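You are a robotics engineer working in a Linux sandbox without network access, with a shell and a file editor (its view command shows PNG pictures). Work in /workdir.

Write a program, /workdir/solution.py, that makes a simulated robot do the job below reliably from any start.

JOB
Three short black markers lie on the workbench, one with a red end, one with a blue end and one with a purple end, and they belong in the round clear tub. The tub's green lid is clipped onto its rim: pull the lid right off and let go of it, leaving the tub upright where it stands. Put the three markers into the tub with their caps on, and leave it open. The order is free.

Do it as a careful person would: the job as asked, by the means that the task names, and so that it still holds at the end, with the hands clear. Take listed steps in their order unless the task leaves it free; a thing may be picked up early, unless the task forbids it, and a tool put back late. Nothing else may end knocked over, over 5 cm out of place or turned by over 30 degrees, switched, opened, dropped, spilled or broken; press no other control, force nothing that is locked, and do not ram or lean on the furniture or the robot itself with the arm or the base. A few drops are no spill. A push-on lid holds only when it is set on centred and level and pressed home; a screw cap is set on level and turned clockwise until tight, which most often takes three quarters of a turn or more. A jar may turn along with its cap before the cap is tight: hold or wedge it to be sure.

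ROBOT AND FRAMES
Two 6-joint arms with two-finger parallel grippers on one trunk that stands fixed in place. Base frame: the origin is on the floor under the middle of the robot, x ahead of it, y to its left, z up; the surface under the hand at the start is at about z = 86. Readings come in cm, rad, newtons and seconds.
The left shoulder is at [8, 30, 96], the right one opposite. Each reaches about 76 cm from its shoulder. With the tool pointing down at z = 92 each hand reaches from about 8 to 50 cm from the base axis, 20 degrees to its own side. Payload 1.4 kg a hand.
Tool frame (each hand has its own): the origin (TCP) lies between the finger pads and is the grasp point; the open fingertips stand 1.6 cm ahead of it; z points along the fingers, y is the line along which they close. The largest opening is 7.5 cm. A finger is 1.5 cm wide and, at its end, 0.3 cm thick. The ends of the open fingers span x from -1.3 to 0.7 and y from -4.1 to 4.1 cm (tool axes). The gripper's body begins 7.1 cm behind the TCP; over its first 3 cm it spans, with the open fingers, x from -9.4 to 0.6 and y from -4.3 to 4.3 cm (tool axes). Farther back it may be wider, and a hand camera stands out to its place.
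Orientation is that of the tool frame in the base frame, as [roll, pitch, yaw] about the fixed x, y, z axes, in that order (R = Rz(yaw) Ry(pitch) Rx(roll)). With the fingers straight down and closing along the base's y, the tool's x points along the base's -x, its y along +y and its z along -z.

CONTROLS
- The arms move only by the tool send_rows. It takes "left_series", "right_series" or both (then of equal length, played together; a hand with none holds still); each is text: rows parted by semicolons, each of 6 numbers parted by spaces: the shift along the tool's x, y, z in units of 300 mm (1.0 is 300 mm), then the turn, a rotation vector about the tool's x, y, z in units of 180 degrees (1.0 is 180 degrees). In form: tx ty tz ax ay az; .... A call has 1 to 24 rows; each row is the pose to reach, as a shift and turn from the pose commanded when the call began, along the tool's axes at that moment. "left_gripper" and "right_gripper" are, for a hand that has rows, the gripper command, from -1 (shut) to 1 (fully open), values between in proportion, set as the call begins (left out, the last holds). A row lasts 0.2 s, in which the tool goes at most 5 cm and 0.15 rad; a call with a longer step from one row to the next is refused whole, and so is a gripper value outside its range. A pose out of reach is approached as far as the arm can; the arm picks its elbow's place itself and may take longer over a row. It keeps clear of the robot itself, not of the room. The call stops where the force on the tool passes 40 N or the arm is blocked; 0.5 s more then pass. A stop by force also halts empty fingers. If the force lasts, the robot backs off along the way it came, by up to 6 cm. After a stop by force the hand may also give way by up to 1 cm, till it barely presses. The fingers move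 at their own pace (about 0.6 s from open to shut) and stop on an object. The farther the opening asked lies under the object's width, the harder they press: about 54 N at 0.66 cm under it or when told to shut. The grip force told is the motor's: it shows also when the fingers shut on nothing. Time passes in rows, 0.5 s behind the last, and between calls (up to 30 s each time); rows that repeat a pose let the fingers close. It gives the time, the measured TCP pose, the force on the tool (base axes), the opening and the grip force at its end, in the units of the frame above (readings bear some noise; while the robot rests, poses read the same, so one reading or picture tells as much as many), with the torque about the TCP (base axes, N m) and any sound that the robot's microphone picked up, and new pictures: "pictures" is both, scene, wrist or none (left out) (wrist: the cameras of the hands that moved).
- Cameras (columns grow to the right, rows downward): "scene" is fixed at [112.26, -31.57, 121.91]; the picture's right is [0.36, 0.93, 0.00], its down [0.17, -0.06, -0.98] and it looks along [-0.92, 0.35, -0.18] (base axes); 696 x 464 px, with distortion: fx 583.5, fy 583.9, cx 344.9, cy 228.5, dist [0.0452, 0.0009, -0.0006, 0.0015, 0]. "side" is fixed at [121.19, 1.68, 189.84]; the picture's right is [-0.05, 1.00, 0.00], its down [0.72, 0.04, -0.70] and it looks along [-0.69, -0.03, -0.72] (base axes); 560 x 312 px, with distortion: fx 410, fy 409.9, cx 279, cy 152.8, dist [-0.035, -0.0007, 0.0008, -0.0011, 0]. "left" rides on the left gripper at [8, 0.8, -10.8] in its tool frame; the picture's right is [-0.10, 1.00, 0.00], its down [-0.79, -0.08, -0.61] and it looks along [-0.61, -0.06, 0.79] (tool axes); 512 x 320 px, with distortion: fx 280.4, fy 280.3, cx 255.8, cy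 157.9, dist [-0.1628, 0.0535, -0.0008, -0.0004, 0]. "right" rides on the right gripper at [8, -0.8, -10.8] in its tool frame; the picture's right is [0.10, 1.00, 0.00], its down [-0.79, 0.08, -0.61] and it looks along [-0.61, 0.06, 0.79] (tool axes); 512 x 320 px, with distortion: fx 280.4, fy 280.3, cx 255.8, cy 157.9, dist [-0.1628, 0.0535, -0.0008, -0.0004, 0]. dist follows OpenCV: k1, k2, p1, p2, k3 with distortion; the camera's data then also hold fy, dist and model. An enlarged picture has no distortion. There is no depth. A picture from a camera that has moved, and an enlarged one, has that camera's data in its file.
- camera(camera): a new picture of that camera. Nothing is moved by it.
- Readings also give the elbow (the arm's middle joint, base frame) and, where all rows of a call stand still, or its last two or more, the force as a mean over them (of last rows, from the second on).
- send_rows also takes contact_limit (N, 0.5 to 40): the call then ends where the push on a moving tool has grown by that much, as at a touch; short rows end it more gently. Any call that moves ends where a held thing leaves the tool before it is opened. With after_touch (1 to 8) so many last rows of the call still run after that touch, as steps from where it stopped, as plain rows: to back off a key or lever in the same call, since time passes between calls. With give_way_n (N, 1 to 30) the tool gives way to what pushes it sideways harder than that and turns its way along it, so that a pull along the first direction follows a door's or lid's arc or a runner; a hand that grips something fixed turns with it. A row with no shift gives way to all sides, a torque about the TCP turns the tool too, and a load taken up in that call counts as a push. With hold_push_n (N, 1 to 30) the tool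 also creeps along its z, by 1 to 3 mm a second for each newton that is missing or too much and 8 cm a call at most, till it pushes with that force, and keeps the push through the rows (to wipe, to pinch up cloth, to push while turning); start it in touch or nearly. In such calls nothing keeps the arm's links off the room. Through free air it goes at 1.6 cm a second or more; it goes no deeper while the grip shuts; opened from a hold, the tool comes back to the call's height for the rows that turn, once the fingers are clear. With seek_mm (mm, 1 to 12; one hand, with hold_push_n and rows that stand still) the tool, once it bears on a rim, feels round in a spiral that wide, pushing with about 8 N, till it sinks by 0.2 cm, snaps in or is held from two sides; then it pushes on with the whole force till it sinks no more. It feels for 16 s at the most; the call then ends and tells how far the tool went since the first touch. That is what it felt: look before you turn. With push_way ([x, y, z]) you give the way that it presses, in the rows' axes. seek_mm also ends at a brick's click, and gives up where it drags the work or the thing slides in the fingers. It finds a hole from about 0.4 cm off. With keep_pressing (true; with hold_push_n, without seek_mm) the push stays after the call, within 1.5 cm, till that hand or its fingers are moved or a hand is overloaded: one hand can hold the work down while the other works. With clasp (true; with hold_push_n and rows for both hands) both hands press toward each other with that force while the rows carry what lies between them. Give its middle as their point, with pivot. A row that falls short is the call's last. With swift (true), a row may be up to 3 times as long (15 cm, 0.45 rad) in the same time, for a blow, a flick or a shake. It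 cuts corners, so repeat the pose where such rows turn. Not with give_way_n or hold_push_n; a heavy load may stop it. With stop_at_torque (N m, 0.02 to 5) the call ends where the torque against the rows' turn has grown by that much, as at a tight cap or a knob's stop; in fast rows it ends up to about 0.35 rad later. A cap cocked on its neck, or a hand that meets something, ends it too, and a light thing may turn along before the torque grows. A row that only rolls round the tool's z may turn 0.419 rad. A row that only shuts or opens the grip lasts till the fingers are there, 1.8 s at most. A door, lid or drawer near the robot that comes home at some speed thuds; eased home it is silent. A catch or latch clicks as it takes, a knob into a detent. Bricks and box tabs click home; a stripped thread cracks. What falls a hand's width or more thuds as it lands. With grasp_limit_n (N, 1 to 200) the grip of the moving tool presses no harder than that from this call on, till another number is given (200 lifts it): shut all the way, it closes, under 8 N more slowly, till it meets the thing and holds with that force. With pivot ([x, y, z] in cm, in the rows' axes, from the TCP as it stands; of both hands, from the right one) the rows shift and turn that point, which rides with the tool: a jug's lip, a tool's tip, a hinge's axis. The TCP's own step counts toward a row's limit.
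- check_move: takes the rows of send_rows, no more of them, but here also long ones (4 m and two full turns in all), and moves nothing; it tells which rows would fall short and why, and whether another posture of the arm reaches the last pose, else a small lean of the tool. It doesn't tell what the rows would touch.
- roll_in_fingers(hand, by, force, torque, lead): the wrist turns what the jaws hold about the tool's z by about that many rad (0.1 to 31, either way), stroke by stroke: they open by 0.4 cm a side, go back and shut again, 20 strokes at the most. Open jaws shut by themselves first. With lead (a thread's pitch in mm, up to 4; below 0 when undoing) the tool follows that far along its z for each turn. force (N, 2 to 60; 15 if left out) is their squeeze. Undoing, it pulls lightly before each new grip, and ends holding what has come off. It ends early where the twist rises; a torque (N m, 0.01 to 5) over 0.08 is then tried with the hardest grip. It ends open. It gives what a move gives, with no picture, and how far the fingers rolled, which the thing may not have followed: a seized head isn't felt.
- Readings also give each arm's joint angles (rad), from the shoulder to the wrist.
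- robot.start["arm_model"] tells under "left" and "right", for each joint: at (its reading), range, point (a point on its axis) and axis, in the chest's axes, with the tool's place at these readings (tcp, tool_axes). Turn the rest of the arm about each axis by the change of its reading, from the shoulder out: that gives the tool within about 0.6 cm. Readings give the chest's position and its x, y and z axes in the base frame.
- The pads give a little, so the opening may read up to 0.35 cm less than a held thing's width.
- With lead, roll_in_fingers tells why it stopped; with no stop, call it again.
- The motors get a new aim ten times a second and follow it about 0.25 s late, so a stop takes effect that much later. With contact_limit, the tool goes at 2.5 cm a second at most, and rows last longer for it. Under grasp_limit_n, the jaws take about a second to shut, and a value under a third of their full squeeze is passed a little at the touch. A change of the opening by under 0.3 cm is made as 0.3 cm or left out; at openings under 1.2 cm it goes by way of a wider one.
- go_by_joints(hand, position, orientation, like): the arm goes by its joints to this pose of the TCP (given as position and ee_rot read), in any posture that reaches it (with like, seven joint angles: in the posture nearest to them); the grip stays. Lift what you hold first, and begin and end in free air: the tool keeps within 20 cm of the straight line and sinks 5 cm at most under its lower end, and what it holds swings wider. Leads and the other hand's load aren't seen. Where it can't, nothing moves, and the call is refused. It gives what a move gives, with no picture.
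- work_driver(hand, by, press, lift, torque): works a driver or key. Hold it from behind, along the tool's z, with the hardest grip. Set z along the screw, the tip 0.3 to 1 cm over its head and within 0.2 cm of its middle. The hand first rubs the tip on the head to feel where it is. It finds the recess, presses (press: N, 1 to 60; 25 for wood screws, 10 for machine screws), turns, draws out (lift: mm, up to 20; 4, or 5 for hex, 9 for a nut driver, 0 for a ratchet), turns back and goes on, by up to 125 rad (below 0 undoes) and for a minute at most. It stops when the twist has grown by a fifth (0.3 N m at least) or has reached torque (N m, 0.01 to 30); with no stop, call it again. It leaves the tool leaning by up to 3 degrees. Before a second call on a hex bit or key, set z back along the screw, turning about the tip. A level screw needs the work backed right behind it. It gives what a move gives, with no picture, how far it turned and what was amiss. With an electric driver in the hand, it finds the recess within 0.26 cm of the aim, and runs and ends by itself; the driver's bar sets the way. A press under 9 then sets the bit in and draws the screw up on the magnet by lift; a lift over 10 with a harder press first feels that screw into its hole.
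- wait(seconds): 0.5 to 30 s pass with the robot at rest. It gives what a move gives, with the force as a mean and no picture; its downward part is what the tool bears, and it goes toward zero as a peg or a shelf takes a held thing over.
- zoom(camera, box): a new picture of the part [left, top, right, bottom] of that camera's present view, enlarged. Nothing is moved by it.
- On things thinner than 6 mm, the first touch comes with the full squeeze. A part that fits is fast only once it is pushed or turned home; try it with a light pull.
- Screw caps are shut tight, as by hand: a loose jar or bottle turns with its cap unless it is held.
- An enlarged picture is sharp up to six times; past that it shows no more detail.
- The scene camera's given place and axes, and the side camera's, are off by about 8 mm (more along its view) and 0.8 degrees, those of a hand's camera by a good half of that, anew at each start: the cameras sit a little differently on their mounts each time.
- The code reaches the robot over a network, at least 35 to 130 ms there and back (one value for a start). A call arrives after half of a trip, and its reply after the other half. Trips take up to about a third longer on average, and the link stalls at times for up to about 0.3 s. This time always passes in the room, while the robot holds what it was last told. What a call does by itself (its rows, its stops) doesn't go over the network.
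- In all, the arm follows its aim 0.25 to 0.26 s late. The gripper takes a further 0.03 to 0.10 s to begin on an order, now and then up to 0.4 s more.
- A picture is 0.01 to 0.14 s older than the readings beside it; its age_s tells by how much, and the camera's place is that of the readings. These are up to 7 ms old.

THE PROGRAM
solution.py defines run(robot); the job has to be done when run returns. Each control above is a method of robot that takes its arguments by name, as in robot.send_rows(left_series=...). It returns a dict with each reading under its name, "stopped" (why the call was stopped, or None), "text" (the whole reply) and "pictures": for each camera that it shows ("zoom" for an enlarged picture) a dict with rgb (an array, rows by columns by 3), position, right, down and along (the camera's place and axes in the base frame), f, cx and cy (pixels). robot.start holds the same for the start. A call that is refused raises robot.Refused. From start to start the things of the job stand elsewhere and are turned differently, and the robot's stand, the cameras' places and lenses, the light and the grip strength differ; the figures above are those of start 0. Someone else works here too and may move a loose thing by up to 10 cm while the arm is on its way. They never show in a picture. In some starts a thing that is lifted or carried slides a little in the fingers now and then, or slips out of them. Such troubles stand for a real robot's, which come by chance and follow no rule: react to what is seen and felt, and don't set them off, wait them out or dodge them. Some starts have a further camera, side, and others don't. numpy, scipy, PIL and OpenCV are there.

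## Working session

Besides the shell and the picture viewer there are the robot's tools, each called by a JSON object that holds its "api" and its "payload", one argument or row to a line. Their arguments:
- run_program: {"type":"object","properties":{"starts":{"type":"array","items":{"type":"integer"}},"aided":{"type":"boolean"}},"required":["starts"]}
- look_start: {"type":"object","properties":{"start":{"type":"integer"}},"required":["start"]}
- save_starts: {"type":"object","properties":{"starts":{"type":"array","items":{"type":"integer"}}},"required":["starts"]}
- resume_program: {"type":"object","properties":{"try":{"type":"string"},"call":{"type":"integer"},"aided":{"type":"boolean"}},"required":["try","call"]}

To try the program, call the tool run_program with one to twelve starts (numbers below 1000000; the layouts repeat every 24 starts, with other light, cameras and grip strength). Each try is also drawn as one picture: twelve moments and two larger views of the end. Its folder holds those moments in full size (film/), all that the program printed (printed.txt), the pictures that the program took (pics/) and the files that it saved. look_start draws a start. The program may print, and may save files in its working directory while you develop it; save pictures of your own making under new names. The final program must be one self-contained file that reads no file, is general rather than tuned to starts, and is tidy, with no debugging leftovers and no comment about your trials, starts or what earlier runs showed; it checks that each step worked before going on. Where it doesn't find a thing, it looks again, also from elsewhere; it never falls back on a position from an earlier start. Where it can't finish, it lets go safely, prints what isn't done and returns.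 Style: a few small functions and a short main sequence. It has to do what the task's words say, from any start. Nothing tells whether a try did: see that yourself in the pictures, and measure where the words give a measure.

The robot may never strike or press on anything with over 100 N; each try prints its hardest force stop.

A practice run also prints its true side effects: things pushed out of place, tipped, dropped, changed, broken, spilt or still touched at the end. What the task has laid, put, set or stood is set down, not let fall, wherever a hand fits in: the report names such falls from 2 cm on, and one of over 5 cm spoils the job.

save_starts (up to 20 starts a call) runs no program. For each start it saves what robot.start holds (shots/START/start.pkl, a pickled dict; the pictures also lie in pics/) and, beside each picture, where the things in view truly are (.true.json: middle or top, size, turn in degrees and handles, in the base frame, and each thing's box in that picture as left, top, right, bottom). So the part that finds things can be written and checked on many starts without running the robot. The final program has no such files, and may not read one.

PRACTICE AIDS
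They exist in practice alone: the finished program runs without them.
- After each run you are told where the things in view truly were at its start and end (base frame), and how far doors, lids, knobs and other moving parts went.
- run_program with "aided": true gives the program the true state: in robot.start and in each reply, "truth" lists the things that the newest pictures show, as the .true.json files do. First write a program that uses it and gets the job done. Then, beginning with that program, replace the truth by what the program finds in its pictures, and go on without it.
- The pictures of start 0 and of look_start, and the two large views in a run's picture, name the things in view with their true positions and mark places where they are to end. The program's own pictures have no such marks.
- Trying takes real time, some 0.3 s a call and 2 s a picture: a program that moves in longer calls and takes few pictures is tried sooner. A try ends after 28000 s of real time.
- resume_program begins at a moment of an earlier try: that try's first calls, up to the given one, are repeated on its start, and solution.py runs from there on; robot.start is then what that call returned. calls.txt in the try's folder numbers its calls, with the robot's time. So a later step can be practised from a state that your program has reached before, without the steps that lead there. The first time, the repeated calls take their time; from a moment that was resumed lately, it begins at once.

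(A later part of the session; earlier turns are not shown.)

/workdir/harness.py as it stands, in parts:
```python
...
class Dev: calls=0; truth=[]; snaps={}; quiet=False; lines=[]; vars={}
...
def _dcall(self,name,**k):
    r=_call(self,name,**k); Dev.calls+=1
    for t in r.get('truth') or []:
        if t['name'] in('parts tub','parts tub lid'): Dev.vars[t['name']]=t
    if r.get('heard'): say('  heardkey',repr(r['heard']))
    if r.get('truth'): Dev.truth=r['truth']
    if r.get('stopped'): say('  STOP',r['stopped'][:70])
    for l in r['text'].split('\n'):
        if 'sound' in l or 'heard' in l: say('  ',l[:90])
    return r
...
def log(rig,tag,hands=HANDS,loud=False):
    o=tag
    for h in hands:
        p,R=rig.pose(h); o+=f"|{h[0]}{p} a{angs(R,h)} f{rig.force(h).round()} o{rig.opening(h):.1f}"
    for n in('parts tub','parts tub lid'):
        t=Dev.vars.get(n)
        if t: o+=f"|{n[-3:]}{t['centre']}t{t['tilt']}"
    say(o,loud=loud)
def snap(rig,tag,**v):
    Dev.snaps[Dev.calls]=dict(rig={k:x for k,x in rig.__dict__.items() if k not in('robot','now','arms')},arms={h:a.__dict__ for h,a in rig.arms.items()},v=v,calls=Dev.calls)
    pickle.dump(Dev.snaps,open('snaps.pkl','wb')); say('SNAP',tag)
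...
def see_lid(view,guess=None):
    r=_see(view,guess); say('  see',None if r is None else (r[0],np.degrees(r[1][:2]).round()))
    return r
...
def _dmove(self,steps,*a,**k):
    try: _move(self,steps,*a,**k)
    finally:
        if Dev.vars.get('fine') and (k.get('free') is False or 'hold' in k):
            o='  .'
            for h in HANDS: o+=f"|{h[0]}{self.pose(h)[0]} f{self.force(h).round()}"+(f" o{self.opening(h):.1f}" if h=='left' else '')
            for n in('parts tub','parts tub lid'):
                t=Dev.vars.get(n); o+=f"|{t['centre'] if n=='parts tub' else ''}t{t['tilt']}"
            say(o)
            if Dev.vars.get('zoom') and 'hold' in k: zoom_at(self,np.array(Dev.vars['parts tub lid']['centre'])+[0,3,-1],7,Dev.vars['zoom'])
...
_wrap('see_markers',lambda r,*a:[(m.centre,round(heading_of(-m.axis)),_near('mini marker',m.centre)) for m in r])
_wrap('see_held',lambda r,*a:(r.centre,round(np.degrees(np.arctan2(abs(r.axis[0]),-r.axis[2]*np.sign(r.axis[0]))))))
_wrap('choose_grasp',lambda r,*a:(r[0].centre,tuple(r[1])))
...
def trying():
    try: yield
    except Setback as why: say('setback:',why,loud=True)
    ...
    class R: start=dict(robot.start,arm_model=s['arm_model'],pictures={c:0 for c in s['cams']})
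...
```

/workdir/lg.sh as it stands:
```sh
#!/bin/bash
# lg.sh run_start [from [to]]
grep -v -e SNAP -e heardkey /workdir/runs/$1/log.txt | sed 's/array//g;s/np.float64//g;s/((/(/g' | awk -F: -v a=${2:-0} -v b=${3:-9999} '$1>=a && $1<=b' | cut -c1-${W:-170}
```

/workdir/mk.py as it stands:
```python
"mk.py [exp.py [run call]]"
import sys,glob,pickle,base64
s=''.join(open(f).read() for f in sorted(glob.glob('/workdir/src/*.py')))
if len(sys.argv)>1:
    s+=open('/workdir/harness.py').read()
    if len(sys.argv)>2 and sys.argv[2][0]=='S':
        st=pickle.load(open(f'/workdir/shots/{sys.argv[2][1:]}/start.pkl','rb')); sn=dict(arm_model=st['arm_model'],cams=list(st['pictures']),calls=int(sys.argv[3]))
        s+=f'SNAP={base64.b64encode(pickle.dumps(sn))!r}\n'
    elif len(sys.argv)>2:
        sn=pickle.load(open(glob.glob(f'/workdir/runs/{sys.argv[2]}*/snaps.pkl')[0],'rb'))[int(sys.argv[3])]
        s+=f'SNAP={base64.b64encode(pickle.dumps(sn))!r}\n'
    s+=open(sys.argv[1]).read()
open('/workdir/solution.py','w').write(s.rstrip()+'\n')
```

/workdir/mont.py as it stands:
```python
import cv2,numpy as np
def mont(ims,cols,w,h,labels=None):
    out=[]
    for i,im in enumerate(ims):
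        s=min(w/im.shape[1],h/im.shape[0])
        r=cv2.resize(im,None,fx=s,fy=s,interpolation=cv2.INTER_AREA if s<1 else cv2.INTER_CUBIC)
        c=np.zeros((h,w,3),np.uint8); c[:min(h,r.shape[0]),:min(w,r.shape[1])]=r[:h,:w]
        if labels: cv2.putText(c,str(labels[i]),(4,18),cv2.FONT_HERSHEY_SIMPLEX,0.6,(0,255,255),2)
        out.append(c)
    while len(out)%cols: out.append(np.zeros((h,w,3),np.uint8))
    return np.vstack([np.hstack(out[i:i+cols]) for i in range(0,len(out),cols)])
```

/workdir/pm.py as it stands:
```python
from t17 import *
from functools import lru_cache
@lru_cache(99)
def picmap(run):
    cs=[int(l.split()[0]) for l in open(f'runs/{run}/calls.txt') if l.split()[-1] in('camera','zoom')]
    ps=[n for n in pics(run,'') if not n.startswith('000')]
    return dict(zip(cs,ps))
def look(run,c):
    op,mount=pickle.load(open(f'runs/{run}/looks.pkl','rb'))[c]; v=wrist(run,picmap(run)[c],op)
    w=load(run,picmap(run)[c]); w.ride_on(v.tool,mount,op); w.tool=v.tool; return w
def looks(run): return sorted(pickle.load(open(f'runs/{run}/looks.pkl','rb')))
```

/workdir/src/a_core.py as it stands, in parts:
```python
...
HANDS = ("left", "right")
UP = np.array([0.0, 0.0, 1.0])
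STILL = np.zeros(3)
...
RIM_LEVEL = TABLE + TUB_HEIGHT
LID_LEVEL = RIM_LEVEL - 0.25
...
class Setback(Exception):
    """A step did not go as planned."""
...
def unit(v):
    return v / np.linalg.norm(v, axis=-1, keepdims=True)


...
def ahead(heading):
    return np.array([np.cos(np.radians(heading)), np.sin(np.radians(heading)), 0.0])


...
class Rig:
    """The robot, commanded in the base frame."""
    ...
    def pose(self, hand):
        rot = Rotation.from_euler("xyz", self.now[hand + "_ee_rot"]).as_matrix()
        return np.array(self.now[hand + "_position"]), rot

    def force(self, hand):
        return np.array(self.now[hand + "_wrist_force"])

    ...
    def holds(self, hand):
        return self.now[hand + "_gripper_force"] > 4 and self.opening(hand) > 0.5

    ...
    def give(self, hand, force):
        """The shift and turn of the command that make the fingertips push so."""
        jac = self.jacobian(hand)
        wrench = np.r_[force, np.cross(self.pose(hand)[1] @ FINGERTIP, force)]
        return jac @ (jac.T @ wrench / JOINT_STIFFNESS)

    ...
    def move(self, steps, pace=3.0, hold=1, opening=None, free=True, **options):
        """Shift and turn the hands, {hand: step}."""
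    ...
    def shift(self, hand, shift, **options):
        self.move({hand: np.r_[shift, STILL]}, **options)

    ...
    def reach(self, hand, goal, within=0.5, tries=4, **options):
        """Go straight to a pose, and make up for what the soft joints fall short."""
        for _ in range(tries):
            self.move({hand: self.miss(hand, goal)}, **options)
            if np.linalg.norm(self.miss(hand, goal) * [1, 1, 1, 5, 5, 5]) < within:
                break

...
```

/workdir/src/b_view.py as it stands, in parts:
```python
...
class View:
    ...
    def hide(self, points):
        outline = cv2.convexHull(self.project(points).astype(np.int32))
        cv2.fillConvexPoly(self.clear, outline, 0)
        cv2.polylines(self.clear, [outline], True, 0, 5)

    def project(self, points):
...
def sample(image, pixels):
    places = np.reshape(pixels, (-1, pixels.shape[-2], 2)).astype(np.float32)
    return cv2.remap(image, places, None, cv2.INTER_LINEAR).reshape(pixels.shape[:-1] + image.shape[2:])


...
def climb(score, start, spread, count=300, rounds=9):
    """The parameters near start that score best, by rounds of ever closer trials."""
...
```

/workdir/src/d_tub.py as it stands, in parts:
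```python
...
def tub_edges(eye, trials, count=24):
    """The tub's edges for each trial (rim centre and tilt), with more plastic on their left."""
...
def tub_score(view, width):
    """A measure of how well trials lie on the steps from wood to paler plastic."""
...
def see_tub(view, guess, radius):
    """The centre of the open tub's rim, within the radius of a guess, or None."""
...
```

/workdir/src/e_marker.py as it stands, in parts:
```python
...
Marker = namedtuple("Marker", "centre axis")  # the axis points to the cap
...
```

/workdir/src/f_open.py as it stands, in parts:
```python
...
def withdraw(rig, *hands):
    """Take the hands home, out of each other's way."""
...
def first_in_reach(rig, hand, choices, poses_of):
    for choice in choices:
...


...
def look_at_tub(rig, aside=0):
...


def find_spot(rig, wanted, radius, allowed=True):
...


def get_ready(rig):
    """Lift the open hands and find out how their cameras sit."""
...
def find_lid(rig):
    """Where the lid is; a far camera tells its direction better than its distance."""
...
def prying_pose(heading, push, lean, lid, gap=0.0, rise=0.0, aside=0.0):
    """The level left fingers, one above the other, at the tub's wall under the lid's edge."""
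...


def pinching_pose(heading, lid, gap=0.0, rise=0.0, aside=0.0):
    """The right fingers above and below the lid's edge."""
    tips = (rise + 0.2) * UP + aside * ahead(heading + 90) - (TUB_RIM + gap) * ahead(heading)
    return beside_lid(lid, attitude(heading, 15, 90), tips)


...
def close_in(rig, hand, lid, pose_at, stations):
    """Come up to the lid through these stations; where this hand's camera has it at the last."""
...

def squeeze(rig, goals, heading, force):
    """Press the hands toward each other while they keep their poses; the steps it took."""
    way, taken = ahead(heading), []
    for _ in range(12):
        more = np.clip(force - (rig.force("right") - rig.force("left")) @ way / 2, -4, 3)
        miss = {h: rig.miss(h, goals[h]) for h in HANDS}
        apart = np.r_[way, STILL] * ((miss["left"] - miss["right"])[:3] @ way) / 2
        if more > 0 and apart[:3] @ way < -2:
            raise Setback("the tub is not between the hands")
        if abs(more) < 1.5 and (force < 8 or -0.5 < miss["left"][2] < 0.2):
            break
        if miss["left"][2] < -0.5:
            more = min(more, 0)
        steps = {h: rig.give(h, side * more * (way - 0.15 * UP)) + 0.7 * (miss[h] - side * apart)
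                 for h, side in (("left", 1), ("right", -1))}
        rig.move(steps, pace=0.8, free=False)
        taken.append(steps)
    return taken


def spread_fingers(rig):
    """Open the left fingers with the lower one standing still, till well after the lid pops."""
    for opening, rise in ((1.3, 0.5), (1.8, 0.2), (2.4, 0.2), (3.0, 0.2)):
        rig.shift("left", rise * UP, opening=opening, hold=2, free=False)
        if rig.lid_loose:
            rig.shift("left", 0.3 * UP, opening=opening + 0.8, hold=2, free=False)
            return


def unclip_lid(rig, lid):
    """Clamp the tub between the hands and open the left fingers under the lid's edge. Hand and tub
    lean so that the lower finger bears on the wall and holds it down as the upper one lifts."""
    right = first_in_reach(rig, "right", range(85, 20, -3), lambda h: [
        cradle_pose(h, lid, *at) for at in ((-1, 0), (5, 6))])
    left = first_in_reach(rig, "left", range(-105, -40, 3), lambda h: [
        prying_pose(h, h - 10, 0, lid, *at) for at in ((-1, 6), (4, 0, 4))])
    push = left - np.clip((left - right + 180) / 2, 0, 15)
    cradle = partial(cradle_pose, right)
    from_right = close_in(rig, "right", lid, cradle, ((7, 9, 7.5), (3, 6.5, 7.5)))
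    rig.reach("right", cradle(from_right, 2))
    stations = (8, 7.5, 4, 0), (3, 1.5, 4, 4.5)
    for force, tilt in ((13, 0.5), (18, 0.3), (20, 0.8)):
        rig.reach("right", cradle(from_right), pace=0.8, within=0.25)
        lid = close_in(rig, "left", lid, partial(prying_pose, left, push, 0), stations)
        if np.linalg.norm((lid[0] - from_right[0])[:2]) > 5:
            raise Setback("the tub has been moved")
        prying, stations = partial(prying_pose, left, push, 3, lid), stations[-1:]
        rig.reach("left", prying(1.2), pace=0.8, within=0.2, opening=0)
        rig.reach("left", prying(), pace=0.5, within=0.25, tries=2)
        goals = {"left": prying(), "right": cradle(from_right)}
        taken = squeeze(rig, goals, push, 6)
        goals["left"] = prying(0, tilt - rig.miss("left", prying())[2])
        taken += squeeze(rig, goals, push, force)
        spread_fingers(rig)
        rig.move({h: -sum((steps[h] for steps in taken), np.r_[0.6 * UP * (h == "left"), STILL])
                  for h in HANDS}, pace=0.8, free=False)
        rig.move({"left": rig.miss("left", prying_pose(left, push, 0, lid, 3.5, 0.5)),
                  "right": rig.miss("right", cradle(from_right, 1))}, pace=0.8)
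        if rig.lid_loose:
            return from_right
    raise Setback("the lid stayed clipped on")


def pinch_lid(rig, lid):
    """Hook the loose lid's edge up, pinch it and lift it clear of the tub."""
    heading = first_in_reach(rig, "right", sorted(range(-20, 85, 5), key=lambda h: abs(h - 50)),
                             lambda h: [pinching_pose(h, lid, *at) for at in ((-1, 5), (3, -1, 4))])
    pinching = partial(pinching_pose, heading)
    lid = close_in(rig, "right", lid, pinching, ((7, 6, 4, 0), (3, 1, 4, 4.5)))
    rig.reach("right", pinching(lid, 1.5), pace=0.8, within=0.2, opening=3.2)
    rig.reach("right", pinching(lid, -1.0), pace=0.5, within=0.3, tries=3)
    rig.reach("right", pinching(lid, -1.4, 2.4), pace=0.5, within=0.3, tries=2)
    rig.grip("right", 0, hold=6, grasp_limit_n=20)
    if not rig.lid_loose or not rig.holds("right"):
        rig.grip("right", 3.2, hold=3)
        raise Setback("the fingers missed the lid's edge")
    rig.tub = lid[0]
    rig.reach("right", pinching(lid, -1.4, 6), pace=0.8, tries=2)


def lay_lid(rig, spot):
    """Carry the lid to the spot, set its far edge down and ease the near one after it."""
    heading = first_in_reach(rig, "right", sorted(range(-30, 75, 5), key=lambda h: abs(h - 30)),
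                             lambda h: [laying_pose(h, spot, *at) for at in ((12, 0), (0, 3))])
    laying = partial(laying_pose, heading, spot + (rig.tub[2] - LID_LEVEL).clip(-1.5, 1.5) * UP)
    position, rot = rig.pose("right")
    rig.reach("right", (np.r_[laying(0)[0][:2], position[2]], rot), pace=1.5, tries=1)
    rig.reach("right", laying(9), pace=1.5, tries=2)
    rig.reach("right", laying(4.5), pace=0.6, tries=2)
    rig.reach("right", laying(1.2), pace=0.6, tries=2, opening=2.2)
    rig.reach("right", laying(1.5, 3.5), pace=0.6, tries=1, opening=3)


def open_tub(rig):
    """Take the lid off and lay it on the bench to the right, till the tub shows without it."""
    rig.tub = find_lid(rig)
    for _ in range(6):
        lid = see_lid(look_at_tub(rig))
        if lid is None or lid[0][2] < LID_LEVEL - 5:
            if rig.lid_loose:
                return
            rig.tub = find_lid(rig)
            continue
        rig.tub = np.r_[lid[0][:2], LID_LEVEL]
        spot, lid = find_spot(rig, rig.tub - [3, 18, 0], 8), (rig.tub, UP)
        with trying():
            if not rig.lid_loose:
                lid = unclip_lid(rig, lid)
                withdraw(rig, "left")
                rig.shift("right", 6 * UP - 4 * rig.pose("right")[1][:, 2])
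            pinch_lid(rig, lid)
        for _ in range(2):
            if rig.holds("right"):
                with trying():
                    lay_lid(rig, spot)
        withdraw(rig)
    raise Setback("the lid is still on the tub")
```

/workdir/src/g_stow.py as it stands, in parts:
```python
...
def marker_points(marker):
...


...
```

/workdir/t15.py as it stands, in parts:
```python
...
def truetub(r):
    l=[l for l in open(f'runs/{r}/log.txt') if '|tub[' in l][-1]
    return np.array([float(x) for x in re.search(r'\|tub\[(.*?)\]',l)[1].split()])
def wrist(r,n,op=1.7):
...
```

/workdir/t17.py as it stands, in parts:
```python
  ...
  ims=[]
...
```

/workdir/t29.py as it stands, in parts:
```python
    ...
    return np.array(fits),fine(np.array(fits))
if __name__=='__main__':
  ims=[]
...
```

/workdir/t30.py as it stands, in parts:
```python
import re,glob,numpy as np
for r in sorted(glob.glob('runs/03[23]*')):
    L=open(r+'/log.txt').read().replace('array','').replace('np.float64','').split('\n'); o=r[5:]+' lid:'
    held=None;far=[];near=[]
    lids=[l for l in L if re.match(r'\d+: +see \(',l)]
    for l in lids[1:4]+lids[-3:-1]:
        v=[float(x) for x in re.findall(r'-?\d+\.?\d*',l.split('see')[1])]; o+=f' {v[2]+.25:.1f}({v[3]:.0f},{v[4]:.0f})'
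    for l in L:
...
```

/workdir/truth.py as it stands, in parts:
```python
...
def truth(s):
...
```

View /workdir/v/a.png

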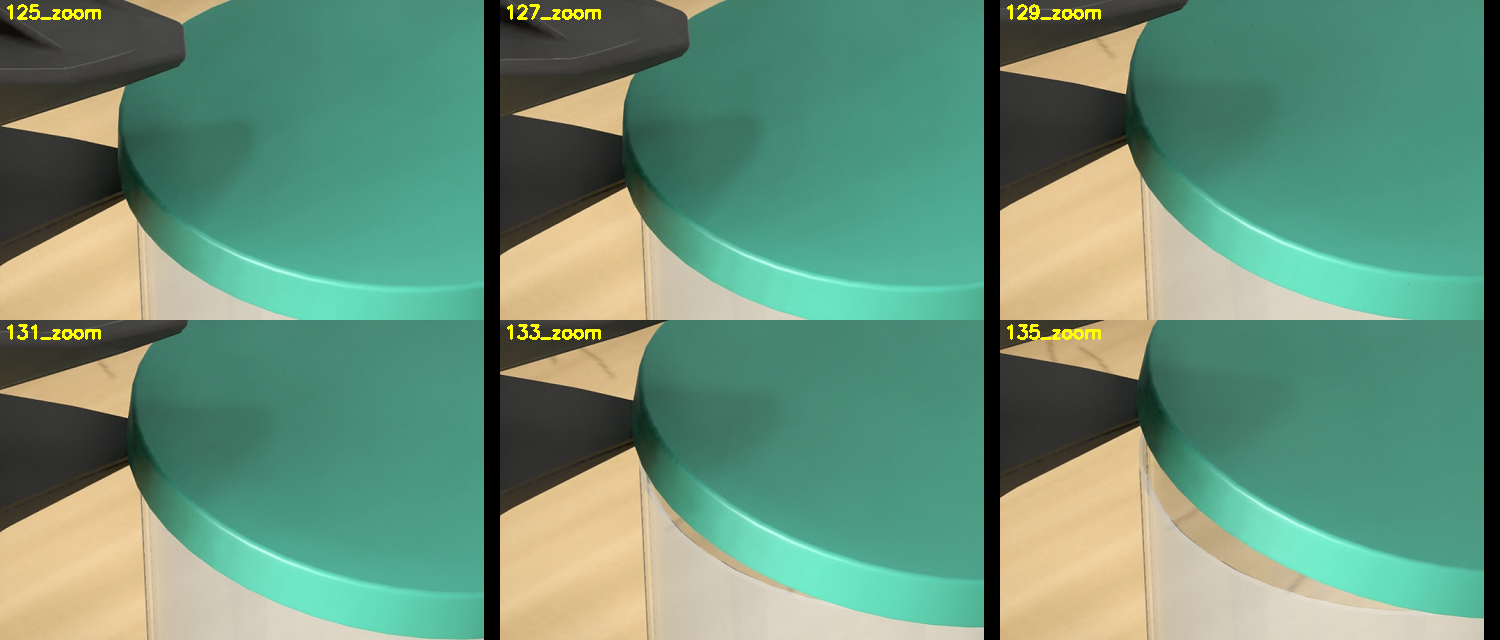

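```bash
cd /workdir && cat > x12.py <<'E'
def run(robot):
    rig=Rig(robot); get_ready(rig); rig.tub=find_lid(rig); lid=see_lid(look_at_tub(rig)); rig.tub=np.r_[lid[0][:2],LID_LEVEL]
    find_spot(rig, rig.tub - [3, 18, 0], 8); snap(rig,'ready'); Dev.vars['fine']=1
    with trying(): unclip_lid(rig,(rig.tub,UP))
E
python - <<'E'
s=open('/workdir/harness.py').read()
s=s.replace("""o+=f"|{t['centre'] if n=='parts tub' else ''}t{t['tilt']}\"""","""o+=f"|{t['centre'] if n=='parts tub' else ''}t{t['tilt']}"+(f" y{t.get('turned',t.get('turn',t.get('yaw')))}" if n=='parts tub' else '')""")
open('/workdir/harness.py','w').write(s)
E
python -c "
from truth import truth
print([t for t in truth(1) if t['name']=='parts tub'][0])"; python mk.py x12.py
```

```text
{'name': 'parts tub', 'centre': [49.6, -17.3, 91.5], 'size': [11.0, 10.7, 10.9], 'yaw': 46.0, 'tilt': 0, 'foot_top_z': [86.0, 96.9]}
```

{"api": "run_program", "payload": {
  "starts": [1],
  "aided": true
}}

```text
start 1: the program ran to its end; ended at 77 s after 55 calls; force stops 0; side effects: none; picture: runs/035_start1/film.png
truly, at the start (base frame, cm): parts tub middle [49.6, -17.3, 91.5], turned 46.0 degrees; mini marker middle [42.3, 0.0, 86.9], turned -90.0 degrees; mini marker middle [48.3, 6.0, 86.9], turned -90.0 degrees; mini marker middle [42.3, 13.0, 86.9], turned -90.0 degrees; marker cap middle [39.3, 13.0, 86.9], turned -90.0 degrees; parts tub lid middle [49.6, -17.3, 96.7], turned 46.0 degrees; thick printed peg middle [60.5, -29.5, 87.5], turned -90.0 degrees; printed peg middle [62.0, -24.5, 87.5], turned -90.0 degrees; printed hook middle [63.1, -36.6, 86.4], turned -140.0 degrees; marker cap middle [45.3, 6.0, 86.9], turned -90.0 degrees; model gear middle [67.5, 24.2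, 86.3], turned -84.0 degrees; model kit runner middle [66.0, 21.0, 86.3], turned -84.0 degrees; bent steel tab middle [67.2, 37.0, 88.7], turned to 40.0 degrees (shut -20.0, open 70.0); model wheel middle [64.7, 18.3, 86.3], turned -84.0 degrees; index card middle [63.0, -11.5, 86.1], turned -94.0 degrees; marker cap middle [39.3, 0.0, 86.9], turned -90.0 degrees
truly, at the end (base frame, cm): parts tub middle [50.1, -17.3, 91.5], turned 45.0 degrees; mini marker middle [42.3, 0.0, 86.9], turned -90.0 degrees; mini marker middle [48.3, 6.0, 86.9], turned -90.0 degrees; mini marker middle [42.3, 13.0, 86.9], turned -90.0 degrees; parts tub lid middle [50.1, -17.3, 96.8], turned 31.0 degrees; index card middle [63.0, -11.5, 86.1], turned -94.0 degrees; thick printed peg middle [60.5, -29.5, 87.5], turned -90.0 degrees; printed peg middle [62.0, -24.5, 87.5], turned -90.0 degrees; marker cap middle [39.3, 0.0, 86.9], turned -90.0 degrees; marker cap middle [45.3, 6.0, 86.9], turned -90.0 degrees; index card middle [63.5, 3.5, 86.1], turned -87.0 degrees; printed hook middle [63.1, -36.6, 86.4], turned -140.0 degrees; printed hook middle [70.1, -27.9, 86.4], turned -65.0 degrees; printed base plate middle [73.5, -13.5, 86.6], turned -86.0 degrees; marker cap middle [39.3, 13.0, 86.9], turned -90.0 degrees; index card middle [74.0, 3.0, 86.1], turned -97.0 degrees
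truly, parts that move: bent steel tab turns from -20 (shut) to 70 (open) degrees: 40 at the start, 40 to 40 on the way, 40 at the end; bench scale tare button slides from 0 (shut) to 2 (open) mm: -0 at the start, -0 to -0 on the way, -0 at the end
```

```bash
cd /workdir && W=220 ./lg.sh 035_start1 17 60 | sed 's/ m\[[^]]*\]//;s/|lid.*//' | cut -c1-150; for r in 032_start15 032_start3 032_start6 032_start9 033_start11 033_start14 033_start21; do echo $r $(grep -c heardkey runs/$r/log.txt) $(grep -a -m1 'pop' runs/$r/log.txt | cut -d: -f1); done
```

```text
17: free_spot [42.2 -34.2 86 ]
18:|r[47 -28.1 102.7] a[78 31 1] f[-9 5 -4] o7.5|tub[49.6 -17.3 91.5]t0
19: see ([50.5 -17 98 ]) ([-7 -1]))
20:|r[48.4 -25.6 101.1] a[78 28 -2] f[4 -3 0] o7.5|tub[49.6 -17.3 91.5]t0
21: see ([50.3 -17.1 98 ]) ([-8 -3]))
24:|r[49.4 -24.6 95.3] a[78 28 -2] f[1 -1 -2] o7.5|tub[49.6 -17.3 91.5]t0
26:|r[49.5 -22.7 95.3] a[78 27 -3] f[-2 1 2] o7.5|tub[49.9 -16.5 91.5]t0
27:|l[48.2 -0.3 102.5] a[-96 -1 0] f[-4 2 1] o0.0|tub[49.9 -16.5 91.5]t0
28: see ([48.5 -16.6 97.5]) ([1 0]))
29:|l[46 -6.7 97.5] a[-97 -1 0] f[-4 2 0] o4.5|tub[49.9 -16.5 91.5]t0
30: see ([49.2 -17.1 97.6]) ([1 -0]))
33:|l[50.4 -9 96.1] a[-96 -3 1] f[4 -0 -0] o0.0|tub[49.9 -16.5 91.5]t0
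35:|l[50.5 -10 95.9] a[-95 -3 2] f[-5 5 2] o0.0|tub[50.0 -17.0 91.5]t0
36: .|l[50.6 -10.3 95.9] f[8 1 -1] o0.0|r[49.2 -22.5 95.2] f[-2 -3 1]|[50.0 -17.1 91.5]t0 y38.0|t0
37: .|l[50.7 -10.5 95.9] f[2 7 1] o0.0|r[49.1 -22.3 95.3] f[-3 -7 1]|[50.0 -17.2 91.5]t1 y37.0|t1
38: .|l[50.8 -10.6 96 ] f[-1 12 2] o0.0|r[49.2 -22.2 95.3] f[-2 -11 1]|[50.2 -17.2 91.5]t1 y36.0|t1
39: .|l[50.8 -10.6 96 ] f[-3 14 3] o0.0|r[49.3 -22.1 95.3] f[-4 -11 1]|[50.2 -17.2 91.5]t0 y36.0|t0
40: .|l[50.7 -10.7 96 ] f[11 8 -1] o0.0|r[49.3 -22.1 95.3] f[-4 -12 1]|[50.2 -17.2 91.5]t1 y36.0|t0
41: .|l[50.6 -10.7 96 ] f[1 15 1] o0.0|r[49.4 -22 95.5] f[-11 -12 -1]|[50.2 -17.2 91.6]t1 y36.0|t1
42: .|l[50.7 -10.6 96 ] f[6 10 0] o0.0|r[49.4 -22.1 95.5] f[-4 -14 1]|[50.3 -17.2 91.6]t1 y37.0|t1
43: .|l[50.5 -10.7 96 ] f[11 10 -0] o0.0|r[49.4 -22.1 95.4] f[-8 -12 1]|[50.3 -17.2 91.6]t1 y38.0|t1
44: .|l[50.5 -10.7 96.1] f[14 9 -2] o0.0|r[49.6 -22.1 95.5] f[-8 -12 1]|[50.5 -17.2 91.6]t1 y40.0|t1
45: .|l[50.3 -10.7 96 ] f[9 14 -1] o0.0|r[49.8 -22.1 95.5] f[-6 -15 3]|[50.7 -17.2 91.6]t1 y44.0|t1
46: .|l[50.1 -10.5 96.2] f[12 10 -1] o0.0|r[49.9 -22.3 95.3] f[-4 -12 4]|[50.8 -17.1 91.5]t1 y48.0|t1
47: .|l[50.1 -10.6 96.1] f[10 11 -4] o0.0|r[49.9 -22.2 95.3] f[-4 -12 3]|[50.8 -17.1 91.5]t0 y48.0|t0
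48: .|l[50.1 -10.6 96.2] f[4 14 -2] o0.0|r[49.8 -22.1 95.3] f[-6 -11 4]|[50.8 -17.1 91.5]t1 y48.0|t1
49: .|l[50.1 -10.6 96.2] f[10 11 -4] o0.0|r[49.8 -22.1 95.3] f[-6 -12 3]|[50.8 -17.1 91.5]t1 y49.0|t1
50: .|l[49.9 -10.7 96.4] f[13 10 -4] o1.2|r[49.9 -22.2 95.3] f[-6 -11 2]|[50.9 -17.2 91.6]t1 y49.0|t1
51: .|l[49.9 -10.7 96.5] f[6 14 -3] o1.7|r[49.9 -22.3 95.3] f[-6 -12 3]|[51.0 -17.2 91.6]t2 y48.0|t2
52: heard: pop
52: .|l[49.8 -10.8 96.7] f[12 11 -5] o2.4|r[50 -22.3 95.3] f[-5 -11 3]|[50.9 -17.3 91.7]t2 y48.0|t4
53: .|l[49.7 -10.8 97 ] f[11 10 -4] o3.2|r[50 -22.3 95.3] f[-6 -11 3]|[50.9 -17.3 91.7]t2 y48.0|t8
54: .|l[50 -10.3 96.4] f[-6 3 2] o3.2|r[49.6 -22.8 95 ] f[-1 0 0]|[50.4 -17.5 91.5]t0 y47.0|t7
032_start15 3 49
032_start3 2 39
032_start6 1 43
032_start9 1 39
033_start11 1 45
033_start14 1 49
033_start21 2 41
```

```bash
cd /workdir && cat > ed.py <<'E'
def sub(f,a,b):
    f='/workdir/src/'+f if '/' not in f else f
    s=open(f).read(); assert s.count(a)==1,(f,a,s.count(a)); open(f,'w').write(s.replace(a,b))
def between(f,a,b,new):
    f='/workdir/src/'+f if '/' not in f else f
    s=open(f).read(); i=s.index(a); j=s.index(b,i) if b else len(s); open(f,'w').write(s[:i]+new+s[j:])
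E
python - <<'E'
from ed import *
f='f_open.py'
between(f,'def squeeze(','def spread_fingers','''def squeeze(rig, goals, heading, force, taken):
    """Press the hands toward each other at the heights of their goals; taken gathers the steps.
    Sideways they are left free: steering them there would roll the tub out from between them."""
    way, side_way = np.r_[ahead(heading), STILL], np.r_[ahead(heading + 90), STILL]
    for _ in range(12):
        more = np.clip(force - (rig.force("right") - rig.force("left")) @ way[:3] / 2, -4, 3)
        miss = {h: rig.miss(h, goals[h]) for h in HANDS}
        apart, askew = [way, side_way] @ (miss["left"] - miss["right"])
        if more > 0 and apart < -4 or abs(askew) > 3:
            raise Setback("the tub is not between the hands")
        if abs(more) < 1.5 and (force < 8 or -0.5 < miss["left"][2] < 0.2):
            break
        if miss["left"][2] < -0.5:
            more = min(more, 0)
        taken.append({h: rig.give(h, sign * more * (way[:3] - 0.15 * UP))
                      + 0.7 * (miss[h] - sign * apart / 2 * way - miss[h] @ side_way * side_way)
                      for h, sign in (("left", 1), ("right", -1))})
        rig.move(taken[-1], pace=0.8, free=False)


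''')
sub(f,'''        goals = {"left": prying(), "right": cradle(from_right)}
        taken = squeeze(rig, goals, push, 6)
        goals["left"] = prying(0, tilt - rig.miss("left", prying())[2])
        taken += squeeze(rig, goals, push, force)
        spread_fingers(rig)
        rig.move({h: -sum((steps[h] for steps in taken), np.r_[0.6 * UP * (h == "left"), STILL])
                  for h in HANDS}, pace=0.8, free=False)
        rig.move({"left": rig.miss("left", prying_pose(left, push, 0, lid, 3.5, 0.5)),
                  "right": rig.miss("right", cradle(from_right, 1))}, pace=0.8)
''','''        goals, taken = {"left": prying(), "right": cradle(from_right)}, []
        try:
            squeeze(rig, goals, push, 6, taken)
            goals["left"] = prying(0, tilt - rig.miss("left", prying())[2])
            squeeze(rig, goals, push, force, taken)
            spread_fingers(rig)
        finally:
            rig.move({h: -sum((steps[h] for steps in taken), np.r_[0.6 * UP * (h == "left"), STILL])
                      for h in HANDS}, pace=0.8, free=False)
            rig.move({"left": rig.miss("left", prying_pose(left, push, 0, lid, 3.5, 0.5)),
                      "right": rig.miss("right", cradle(from_right, 1))}, pace=0.8)
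''')
sub(f,'''    left = first_in_reach(rig, "left", range(-105, -40, 3), lambda h: [
        prying_pose(h, h - 10, 0, lid, *at) for at in ((-1, 6), (4, 0, 4))])
''','''    left = prying_heading(rig, lid)
''')
sub(f,'''def pinching_pose(''','''def prying_heading(rig, lid):
    return first_in_reach(rig, "left", range(-105, -40, 3), lambda h: [
        prying_pose(h, h - 10, 0, lid, *at) for at in ((-1, 6), (4, 0, 4))])


def pinching_pose(''')
sub(f,'''    rig.reach("right", pinching(lid, -1.0), pace=0.5, within=0.3, tries=3)
    rig.reach("right", pinching(lid, -1.4, 2.4), pace=0.5, within=0.3, tries=2)
''','''    rig.reach("right", pinching(lid, -0.4), pace=0.5, within=0.25, tries=3)
    for gap, rise in ((-1.1, 1.0), (-1.7, 2.2)):
        rig.reach("right", pinching(lid, gap, rise), pace=0.4, within=0.3, tries=2)
''')
sub(f,'pinching(lid, -1.4, 6)','pinching(lid, -1.7, 6)')
sub(f,'''def lay_lid(''','''def nudge_lid(rig, lid):
    """A lid that slid off the hook lies askew: push it back till its edge overhangs again."""
    heading = prying_heading(rig, lid)
    nudging = partial(prying_pose, heading, heading - 20, 0)
    lid = close_in(rig, "left", lid, nudging, ((8, 7.5, 4, 0), (3, 1.5, 4, 4.5)))
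    rig.reach("left", nudging(lid, 2, 1.5), pace=0.8, within=0.2, opening=0)
    rig.reach("left", nudging(lid, -1, 1.5), pace=0.5, within=0.3, tries=2)
    withdraw(rig, "left")


def lay_lid(''')
between(f,'def open_tub(',None,'''def open_tub(rig):
    """Take the lid off and lay it on the bench to the right, till the tub shows without it."""
    rig.tub, hooked = find_lid(rig), False
    for _ in range(7):
        lid = see_lid(look_at_tub(rig))
        if lid is None or lid[0][2] < LID_LEVEL - 5:
            if rig.lid_loose:
                return
            rig.tub = find_lid(rig)
            continue
        rig.tub = lid[0] + [0, 0, rig.tub[2] - lid[0][2] if hooked else RIM_LEVEL - LID_LEVEL]
        spot, lid = find_spot(rig, rig.tub - [3, 18, 0], 8), (np.r_[rig.tub[:2], LID_LEVEL], UP)
        with trying():
            if not rig.lid_loose:
                lid = unclip_lid(rig, lid)
                withdraw(rig, "left")
                rig.shift("right", 6 * UP - 4 * rig.pose("right")[1][:, 2])
            elif hooked:
                nudge_lid(rig, lid)
            hooked = True
            pinch_lid(rig, lid)
        for _ in range(2):
            if rig.holds("right"):
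                with trying():
                    lay_lid(rig, spot)
        withdraw(rig)
    raise Setback("the lid is still on the tub")


''')
E
grep -n "rig.tub" src/f_open.py; grep -n "^# ---" src/*.py; tail -5 src/f_open.py
```

```text
65:    heading = heading_of(rig.tub - rig.arms["right"].points[0])
66:    place = rig.tub - 12 * ahead(heading) + aside * ahead(heading + 90)
72:    return free_spot(view, wanted, radius, rig.tub, allowed)
231:    rig.tub = lid[0]
249:    laying = partial(laying_pose, heading, spot + (rig.tub[2] - LID_LEVEL).clip(-1.5, 1.5) * UP)
260:    rig.tub, hooked = find_lid(rig), False
266:            rig.tub = find_lid(rig)
268:        rig.tub = lid[0] + [0, 0, rig.tub[2] - lid[0][2] if hooked else RIM_LEVEL - LID_LEVEL]
269:        spot, lid = find_spot(rig, rig.tub - [3, 18, 0], 8), (np.r_[rig.tub[:2], LID_LEVEL], UP)
src/a_core.py:47:# ---------------------------------------------------------------- geometry
src/a_core.py:85:# ---------------------------------------------------------------- the robot
src/b_view.py:1:# ---------------------------------------------------------------- pictures
src/c_lid.py:1:# ---------------------------------------------------------------- seeing the lid
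src/d_tub.py:1:# ---------------------------------------------------------------- seeing the open tub
src/e_marker.py:1:# ---------------------------------------------------------------- seeing the markers
src/f_open.py:1:# ---------------------------------------------------------------- moving and looking
src/f_open.py:91:# ---------------------------------------------------------------- taking the lid off
src/g_stow.py:1:# ---------------------------------------------------------------- putting the markers in
                    lay_lid(rig, spot)
        withdraw(rig)
    raise Setback("the lid is still on the tub")
```

```bash
cd /workdir && cat > t32.py <<'E'
from pm import *
def tubcalls(r):
    L=open(f'runs/{r}/log.txt').read().replace('array','').replace('np.float64','').split('\n'); held=None; out=[]; ops={}
    lid=[float(x) for x in re.findall(r'-?\d+\.?\d*',[l for l in L if re.match(r'\d+: +see \(',l)][1].split('see')[1])]
    true=None
    for l in L:
        c=l.split(':')[0]
        m=re.search(r'\|tub\[(.*?)\]',l)
        if m: true=np.array([float(x) for x in m[1].split()])
        if 'see_held' in l:
            held=c; hv=[float(x) for x in re.findall(r'-?\d+\.?\d*',l.split('see_held')[1])]
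        if 'see_tub' in l: out.append(dict(r=r,c=int(c),held=hv if held==c else None,true=true,z=lid[2]+.3))
    return out
def tubview(d):
    v=wrist(d['r'],picmap(d['r'])[d['c']],1.6 if d['held'] else 0)
    if d['held']:
        h=d['held']; a=np.radians(h[3]); m=Marker(np.array(h[:3]),np.array([np.sin(a),0,-np.cos(a)])); p,R=v.tool; v.hide(p+marker_points(m)@R.T)
    return v
RUNS=[r.split('/')[1] for r in sorted(glob.glob('runs/03[23]*')) if not r.endswith('start1')]
if __name__=='__main__':
    D=[d for r in RUNS for d in tubcalls(r)]; print(len(D)); prof={k:[] for k in range(5)}
    offs=np.arange(-1.2,1.21,.1)
    for r in RUNS:
      for d in [d for d in D if d['r']==r and not d['held']][:2]:
        v=tubview(d); g=np.r_[d['true'][:2]+[.4,0],d['z'],0,0]; f4,f2=tub_score(v,4),tub_score(v,2)
        pr=lambda t:.3*(t[:,2]-d['z'])**2+30*(t[:,3:]**2).sum(1)
        b=climb(lambda t:f4(t)-pr(t),g,[1,1,.2,.02,.02]); b=climb(lambda t:f2(t)-pr(t),b,[.3,.3,.2,.02,.02])
        E=tub_edges(v.eye,b[None])[0]; px=v.project(E); n=unit(np.gradient(px,axis=1))@[[0,-1],[1,0]]; sc=v.f/np.linalg.norm(E-v.eye,axis=-1)
        P=px[:,:,None]+n[:,:,None]*sc[:,:,None,None]*offs[:,None]
        L=np.log(v.rgb+20); pale=sample(L[...,2]-L[...,0],P); cl=sample(v.clear,P).min(-1)>.9
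        if f2(b[None])[0]<.4: continue
        for k in range(5): prof[k]+=list((pale[k]-pale[k][:,:4].mean(1,keepdims=True))[cl[k]])
        print(r,d['c'],(b[:3]-np.r_[d['true'][:2],d['z']]).round(1),np.degrees(b[3:]).round(),f2(b[None]).round(2),end=' | ')
    print('\n',(offs*10).round().astype(int))
    for k in range(5): print(k,(100*np.median(prof[k],0)).round().astype(int),len(prof[k]))
E
python t32.py
```

```text
127
032_start15 86 [ 0.4 -0.8 -0.1] [-1.  0.] [0.59] | 032_start15 117 [ 0.4 -0.7 -0.1] [-1.  0.] [0.58] | 032_start3 69 [ 0.3  0.  -0. ] [-1. -1.] [0.52] | 032_start3 84 [0.3 0.2 0. ] [-1. -1.] [0.5] | 032_start6 73 [ 0.6  0.2 -0.1] [-0.  0.] [0.56] | 032_start6 105 [ 0.7  0.2 -0.1] [-0.  0.] [0.57] | 032_start9 69 [0.3 0.1 0. ] [-1.  0.] [0.64] | 032_start9 105 [ 0.3  0.1 -0.1] [-1.  0.] [0.62] | 033_start11 81 [ 1.9 -0.2  0. ] [-0. -0.] [0.59] | 033_start11 115 [1.6 0.1 0. ] [-0. -1.] [0.6] | 033_start14 78 [ 1.7 -0.5 -0. ] [-0.  0.] [0.52] | 033_start15 89 [ 0.6 -1.  -0.1] [-1.  0.] [0.59] | 033_start15 130 [ 0.6 -0.8 -0.1] [-1.  0.] [0.59] | 033_start21 74 [-0.3  0.1  0.1] [1. 1.] [0.56] | 033_start21 104 [-0.4 -0.1  0.3] [1. 0.] [0.56] | 033_start3 77 [ 0.4  0.  -0. ] [-0. -1.] [0.51] | 
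 [-12 -11 -10  -9  -8  -7  -6  -5  -4  -3  -2  -1   0   1   2   3   4   5   6   7   8   9  10  11  12]
0 [ 0  0  0  0  0  0  1  1  3  5  9 13 17 20 22 22 23 24 25 25 25 25 25 26 26] 354
1 [ 0  0  0  0  0  0  0  1  2  3  5  8 12 16 18 20 22 23 24 24 25 25 26 26 26] 384
2 [ 0  0  0  0  0  0  1  0  1  2  4  7  9 13 14 16 16 17 17 18 18 18 19 19 19] 197
3 [ 0  0  0  0  0  0  0  1  1  2  3  5  7 10 13 15 17 18 20 21 22 23 24 24 24] 383
4 [0 0 0 0 0 0 0 0 0 0 1 1 3 6 8 8 8 7 7 7 6 4 3 2 2] 358
```

```bash
cd /workdir && python - <<'E'
from ed import *
between('d_tub.py','def see_tub(',None,'''def see_tub(view, guess, radius):
    """The centre of the open tub's rim, near a guess and at about its height, or None."""
    coarse, fine = tub_score(view, 4), tub_score(view, 2.5)

    def doubt(trials):
        return 0.15 * (trials[:, 2] - guess[2]) ** 2 + 10 * (trials[:, 3:] ** 2).sum(1)

    shifts = np.mgrid[-radius:radius:0.5, -radius:radius:0.5].reshape(2, -1).T
    trials = np.r_[guess, 0, 0] + np.pad(shifts, ((0, 0), (0, 3)))
    best, spread = trials[coarse(trials).argmax()], np.array([0.5, 0.5, 0.3, 0.03, 0.03])
    for score, scale in ((coarse, 1), (fine, 0.5)):
        best = climb(lambda trials: score(trials) - doubt(trials), best, scale * spread, 200, 8)
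    shown = sample(view.clear, view.project(tub_edges(view.eye, best[None]))).mean()
    DEBUG.append((best,shown,fine(best[None])[0]))
    return best[:3] if fine(best[None])[0] > 0.35 and shown > 0.4 else None


''')
E
cat > t33.py <<'E'
from t32 import *
import dv
from multiprocessing import Pool
def job(d):
    dv.DEBUG=[]; v=tubview(d); g=np.r_[d['true'][:2],d['z']]
    if d['held']: see_tub(v,g+[1,.7,.3],2.5)
    else: see_tub(v,g+[3,-4,0],13)
    see_tub(v,g+[0,-19,0],13); see_tub(v,g+[18,5,0],13)
    return [(b[:3]-g,sh,s) for b,sh,s in dv.DEBUG]
if __name__=='__main__':
    D=[d for r in RUNS for d in tubcalls(r)]
    for d in D:
        E=[np.array(x) for x in re.findall(rf"^{d['c']}: +see_tub.*'true' (?:array)?\(\[(.*?)\]",open(f"runs/{d['r']}/log.txt").read(),re.M)]
        if E: d['true']=np.array([float(x) for x in str(E[0]).split()])
    with Pool(2) as P: R=P.map(job,D)
    for kind in (0,1):
      for r in RUNS:
        print(r[2:],'near' if kind else 'far',*[f"{x[0][0][0]:.1f},{x[0][0][1]:.1f}/{x[0][1]*100:.0f}/{x[0][2]*100:.0f}" for d,x in zip(D,R) if d['r']==r and bool(d['held'])==kind][:11])
    N=np.array([(s,sh) for x in R for e,sh,s in x[1:] if np.linalg.norm(e)>4]); print('neg',N[np.argsort(-N[:,0])[:12]].round(2).tolist())
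E
OMP_NUM_THREADS=1 OPENBLAS_NUM_THREADS=1 python t33.py
```

```text
2_start15 far 0.5,-0.7/92/60 0.5,-0.7/91/58 0.7,-0.9/94/59 0.6,-1.0/92/60 0.5,-0.9/93/59 0.6,-0.9/94/60 0.5,-0.6/91/61 0.4,-0.7/91/61 0.8,-0.8/95/60
2_start3 far 0.3,0.1/93/52 0.4,0.2/84/50 0.1,0.1/81/48 0.3,0.2/82/47 0.3,0.0/80/46 0.3,0.1/81/46 0.3,0.1/81/46 0.3,0.1/80/46 0.5,-0.0/84/50 0.4,0.1/81/46 0.4,0.3/82/48
2_start6 far 0.5,0.3/90/56 0.9,0.2/91/57 0.8,0.1/91/56 0.8,0.2/92/57
2_start9 far 0.3,0.2/91/64 0.4,0.1/93/62 0.5,0.1/92/63 0.4,0.2/90/64 0.4,0.2/91/64
3_start11 far 2.0,-0.2/83/60 1.6,0.1/89/61 1.7,-0.1/87/61 1.8,-0.1/88/62 1.7,0.0/89/61 1.8,-0.2/89/61
3_start14 far 1.8,-0.5/87/52 9.3,6.6/94/27 1.7,-0.5/84/43 9.8,9.8/16/28
3_start15 far 0.7,-1.0/92/60 0.7,-0.7/91/60 0.7,-0.9/91/60 0.8,-1.0/95/60 0.6,-0.6/91/62 0.7,-0.9/95/61 0.5,-0.9/90/62 0.7,-0.7/92/61 0.8,-0.9/94/60
3_start21 far -0.3,0.0/91/57 -0.4,-0.2/92/58 -0.1,0.4/91/59 -0.4,-0.2/92/58 0.0,0.3/91/59 -0.4,-0.2/92/57
3_start3 far 0.4,0.2/93/53 12.0,3.6/55/28 3.1,-3.2/24/26 0.3,0.2/87/53 0.4,0.1/85/52 0.6,-0.0/84/50 15.1,7.9/58/36 13.1,4.2/51/30 -2.3,3.7/17/27
2_start15 near 1.1,-0.8/67/57 1.3,-0.7/55/56
2_start3 near 0.1,0.2/31/35 -0.2,0.5/31/35
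2_start6 near 0.7,0.1/68/53 0.4,0.2/55/51 0.6,0.1/70/50 0.4,0.2/58/53 0.5,0.2/62/46 0.6,0.1/45/49
2_start9 near 0.3,-0.0/68/55 0.1,0.2/55/52 0.2,0.2/67/56 0.2,-0.0/46/53 0.3,-0.0/67/53 0.2,0.1/54/54
3_start11 near 1.3,-0.1/71/56 1.2,-0.1/60/56 1.4,-0.1/71/56 1.1,-0.1/60/55 1.3,-0.1/71/54 1.1,0.1/59/52
3_start14 near 1.0,-0.1/62/50 1.5,0.0/54/37 1.0,0.1/43/39 1.5,0.2/41/21 1.2,0.1/52/30 1.3,-0.2/53/34 -1.6,0.7/12/11 1.3,0.8/15/16 1.4,0.8/16/15 1.2,0.8/15/17 1.4,-0.1/62/36
3_start15 near 1.6,-0.8/66/42 -1.0,-0.6/18/24 1.1,-0.6/42/42 1.1,-0.8/63/49 1.1,-0.8/44/42 1.1,-0.8/69/56 1.1,-0.6/44/51
3_start21 near -0.7,-0.4/57/50 0.4,-0.7/37/25 -0.7,-0.4/61/47 -0.3,-0.5/44/34 -0.6,-0.4/62/46 0.1,-0.6/38/28 -0.0,-0.4/32/30
3_start3 near -0.2,0.2/36/41 0.6,0.4/26/38 -0.6,-0.5/24/35 3.8,2.2/51/26 0.1,0.2/30/35 -0.2,0.7/32/40 0.6,0.5/29/33 -0.1,0.5/33/41 -0.4,-0.3/41/41 -0.1,0.4/40/36 -0.2,0.3/46/49
neg [[0.48, 0.57], [0.39, 0.6], [0.39, 0.43], [0.38, 0.63], [0.38, 0.72], [0.37, 0.45], [0.37, 0.39], [0.37, 0.41], [0.37, 0.59], [0.36, 0.58], [0.36, 0.71], [0.36, 0.63]]
```

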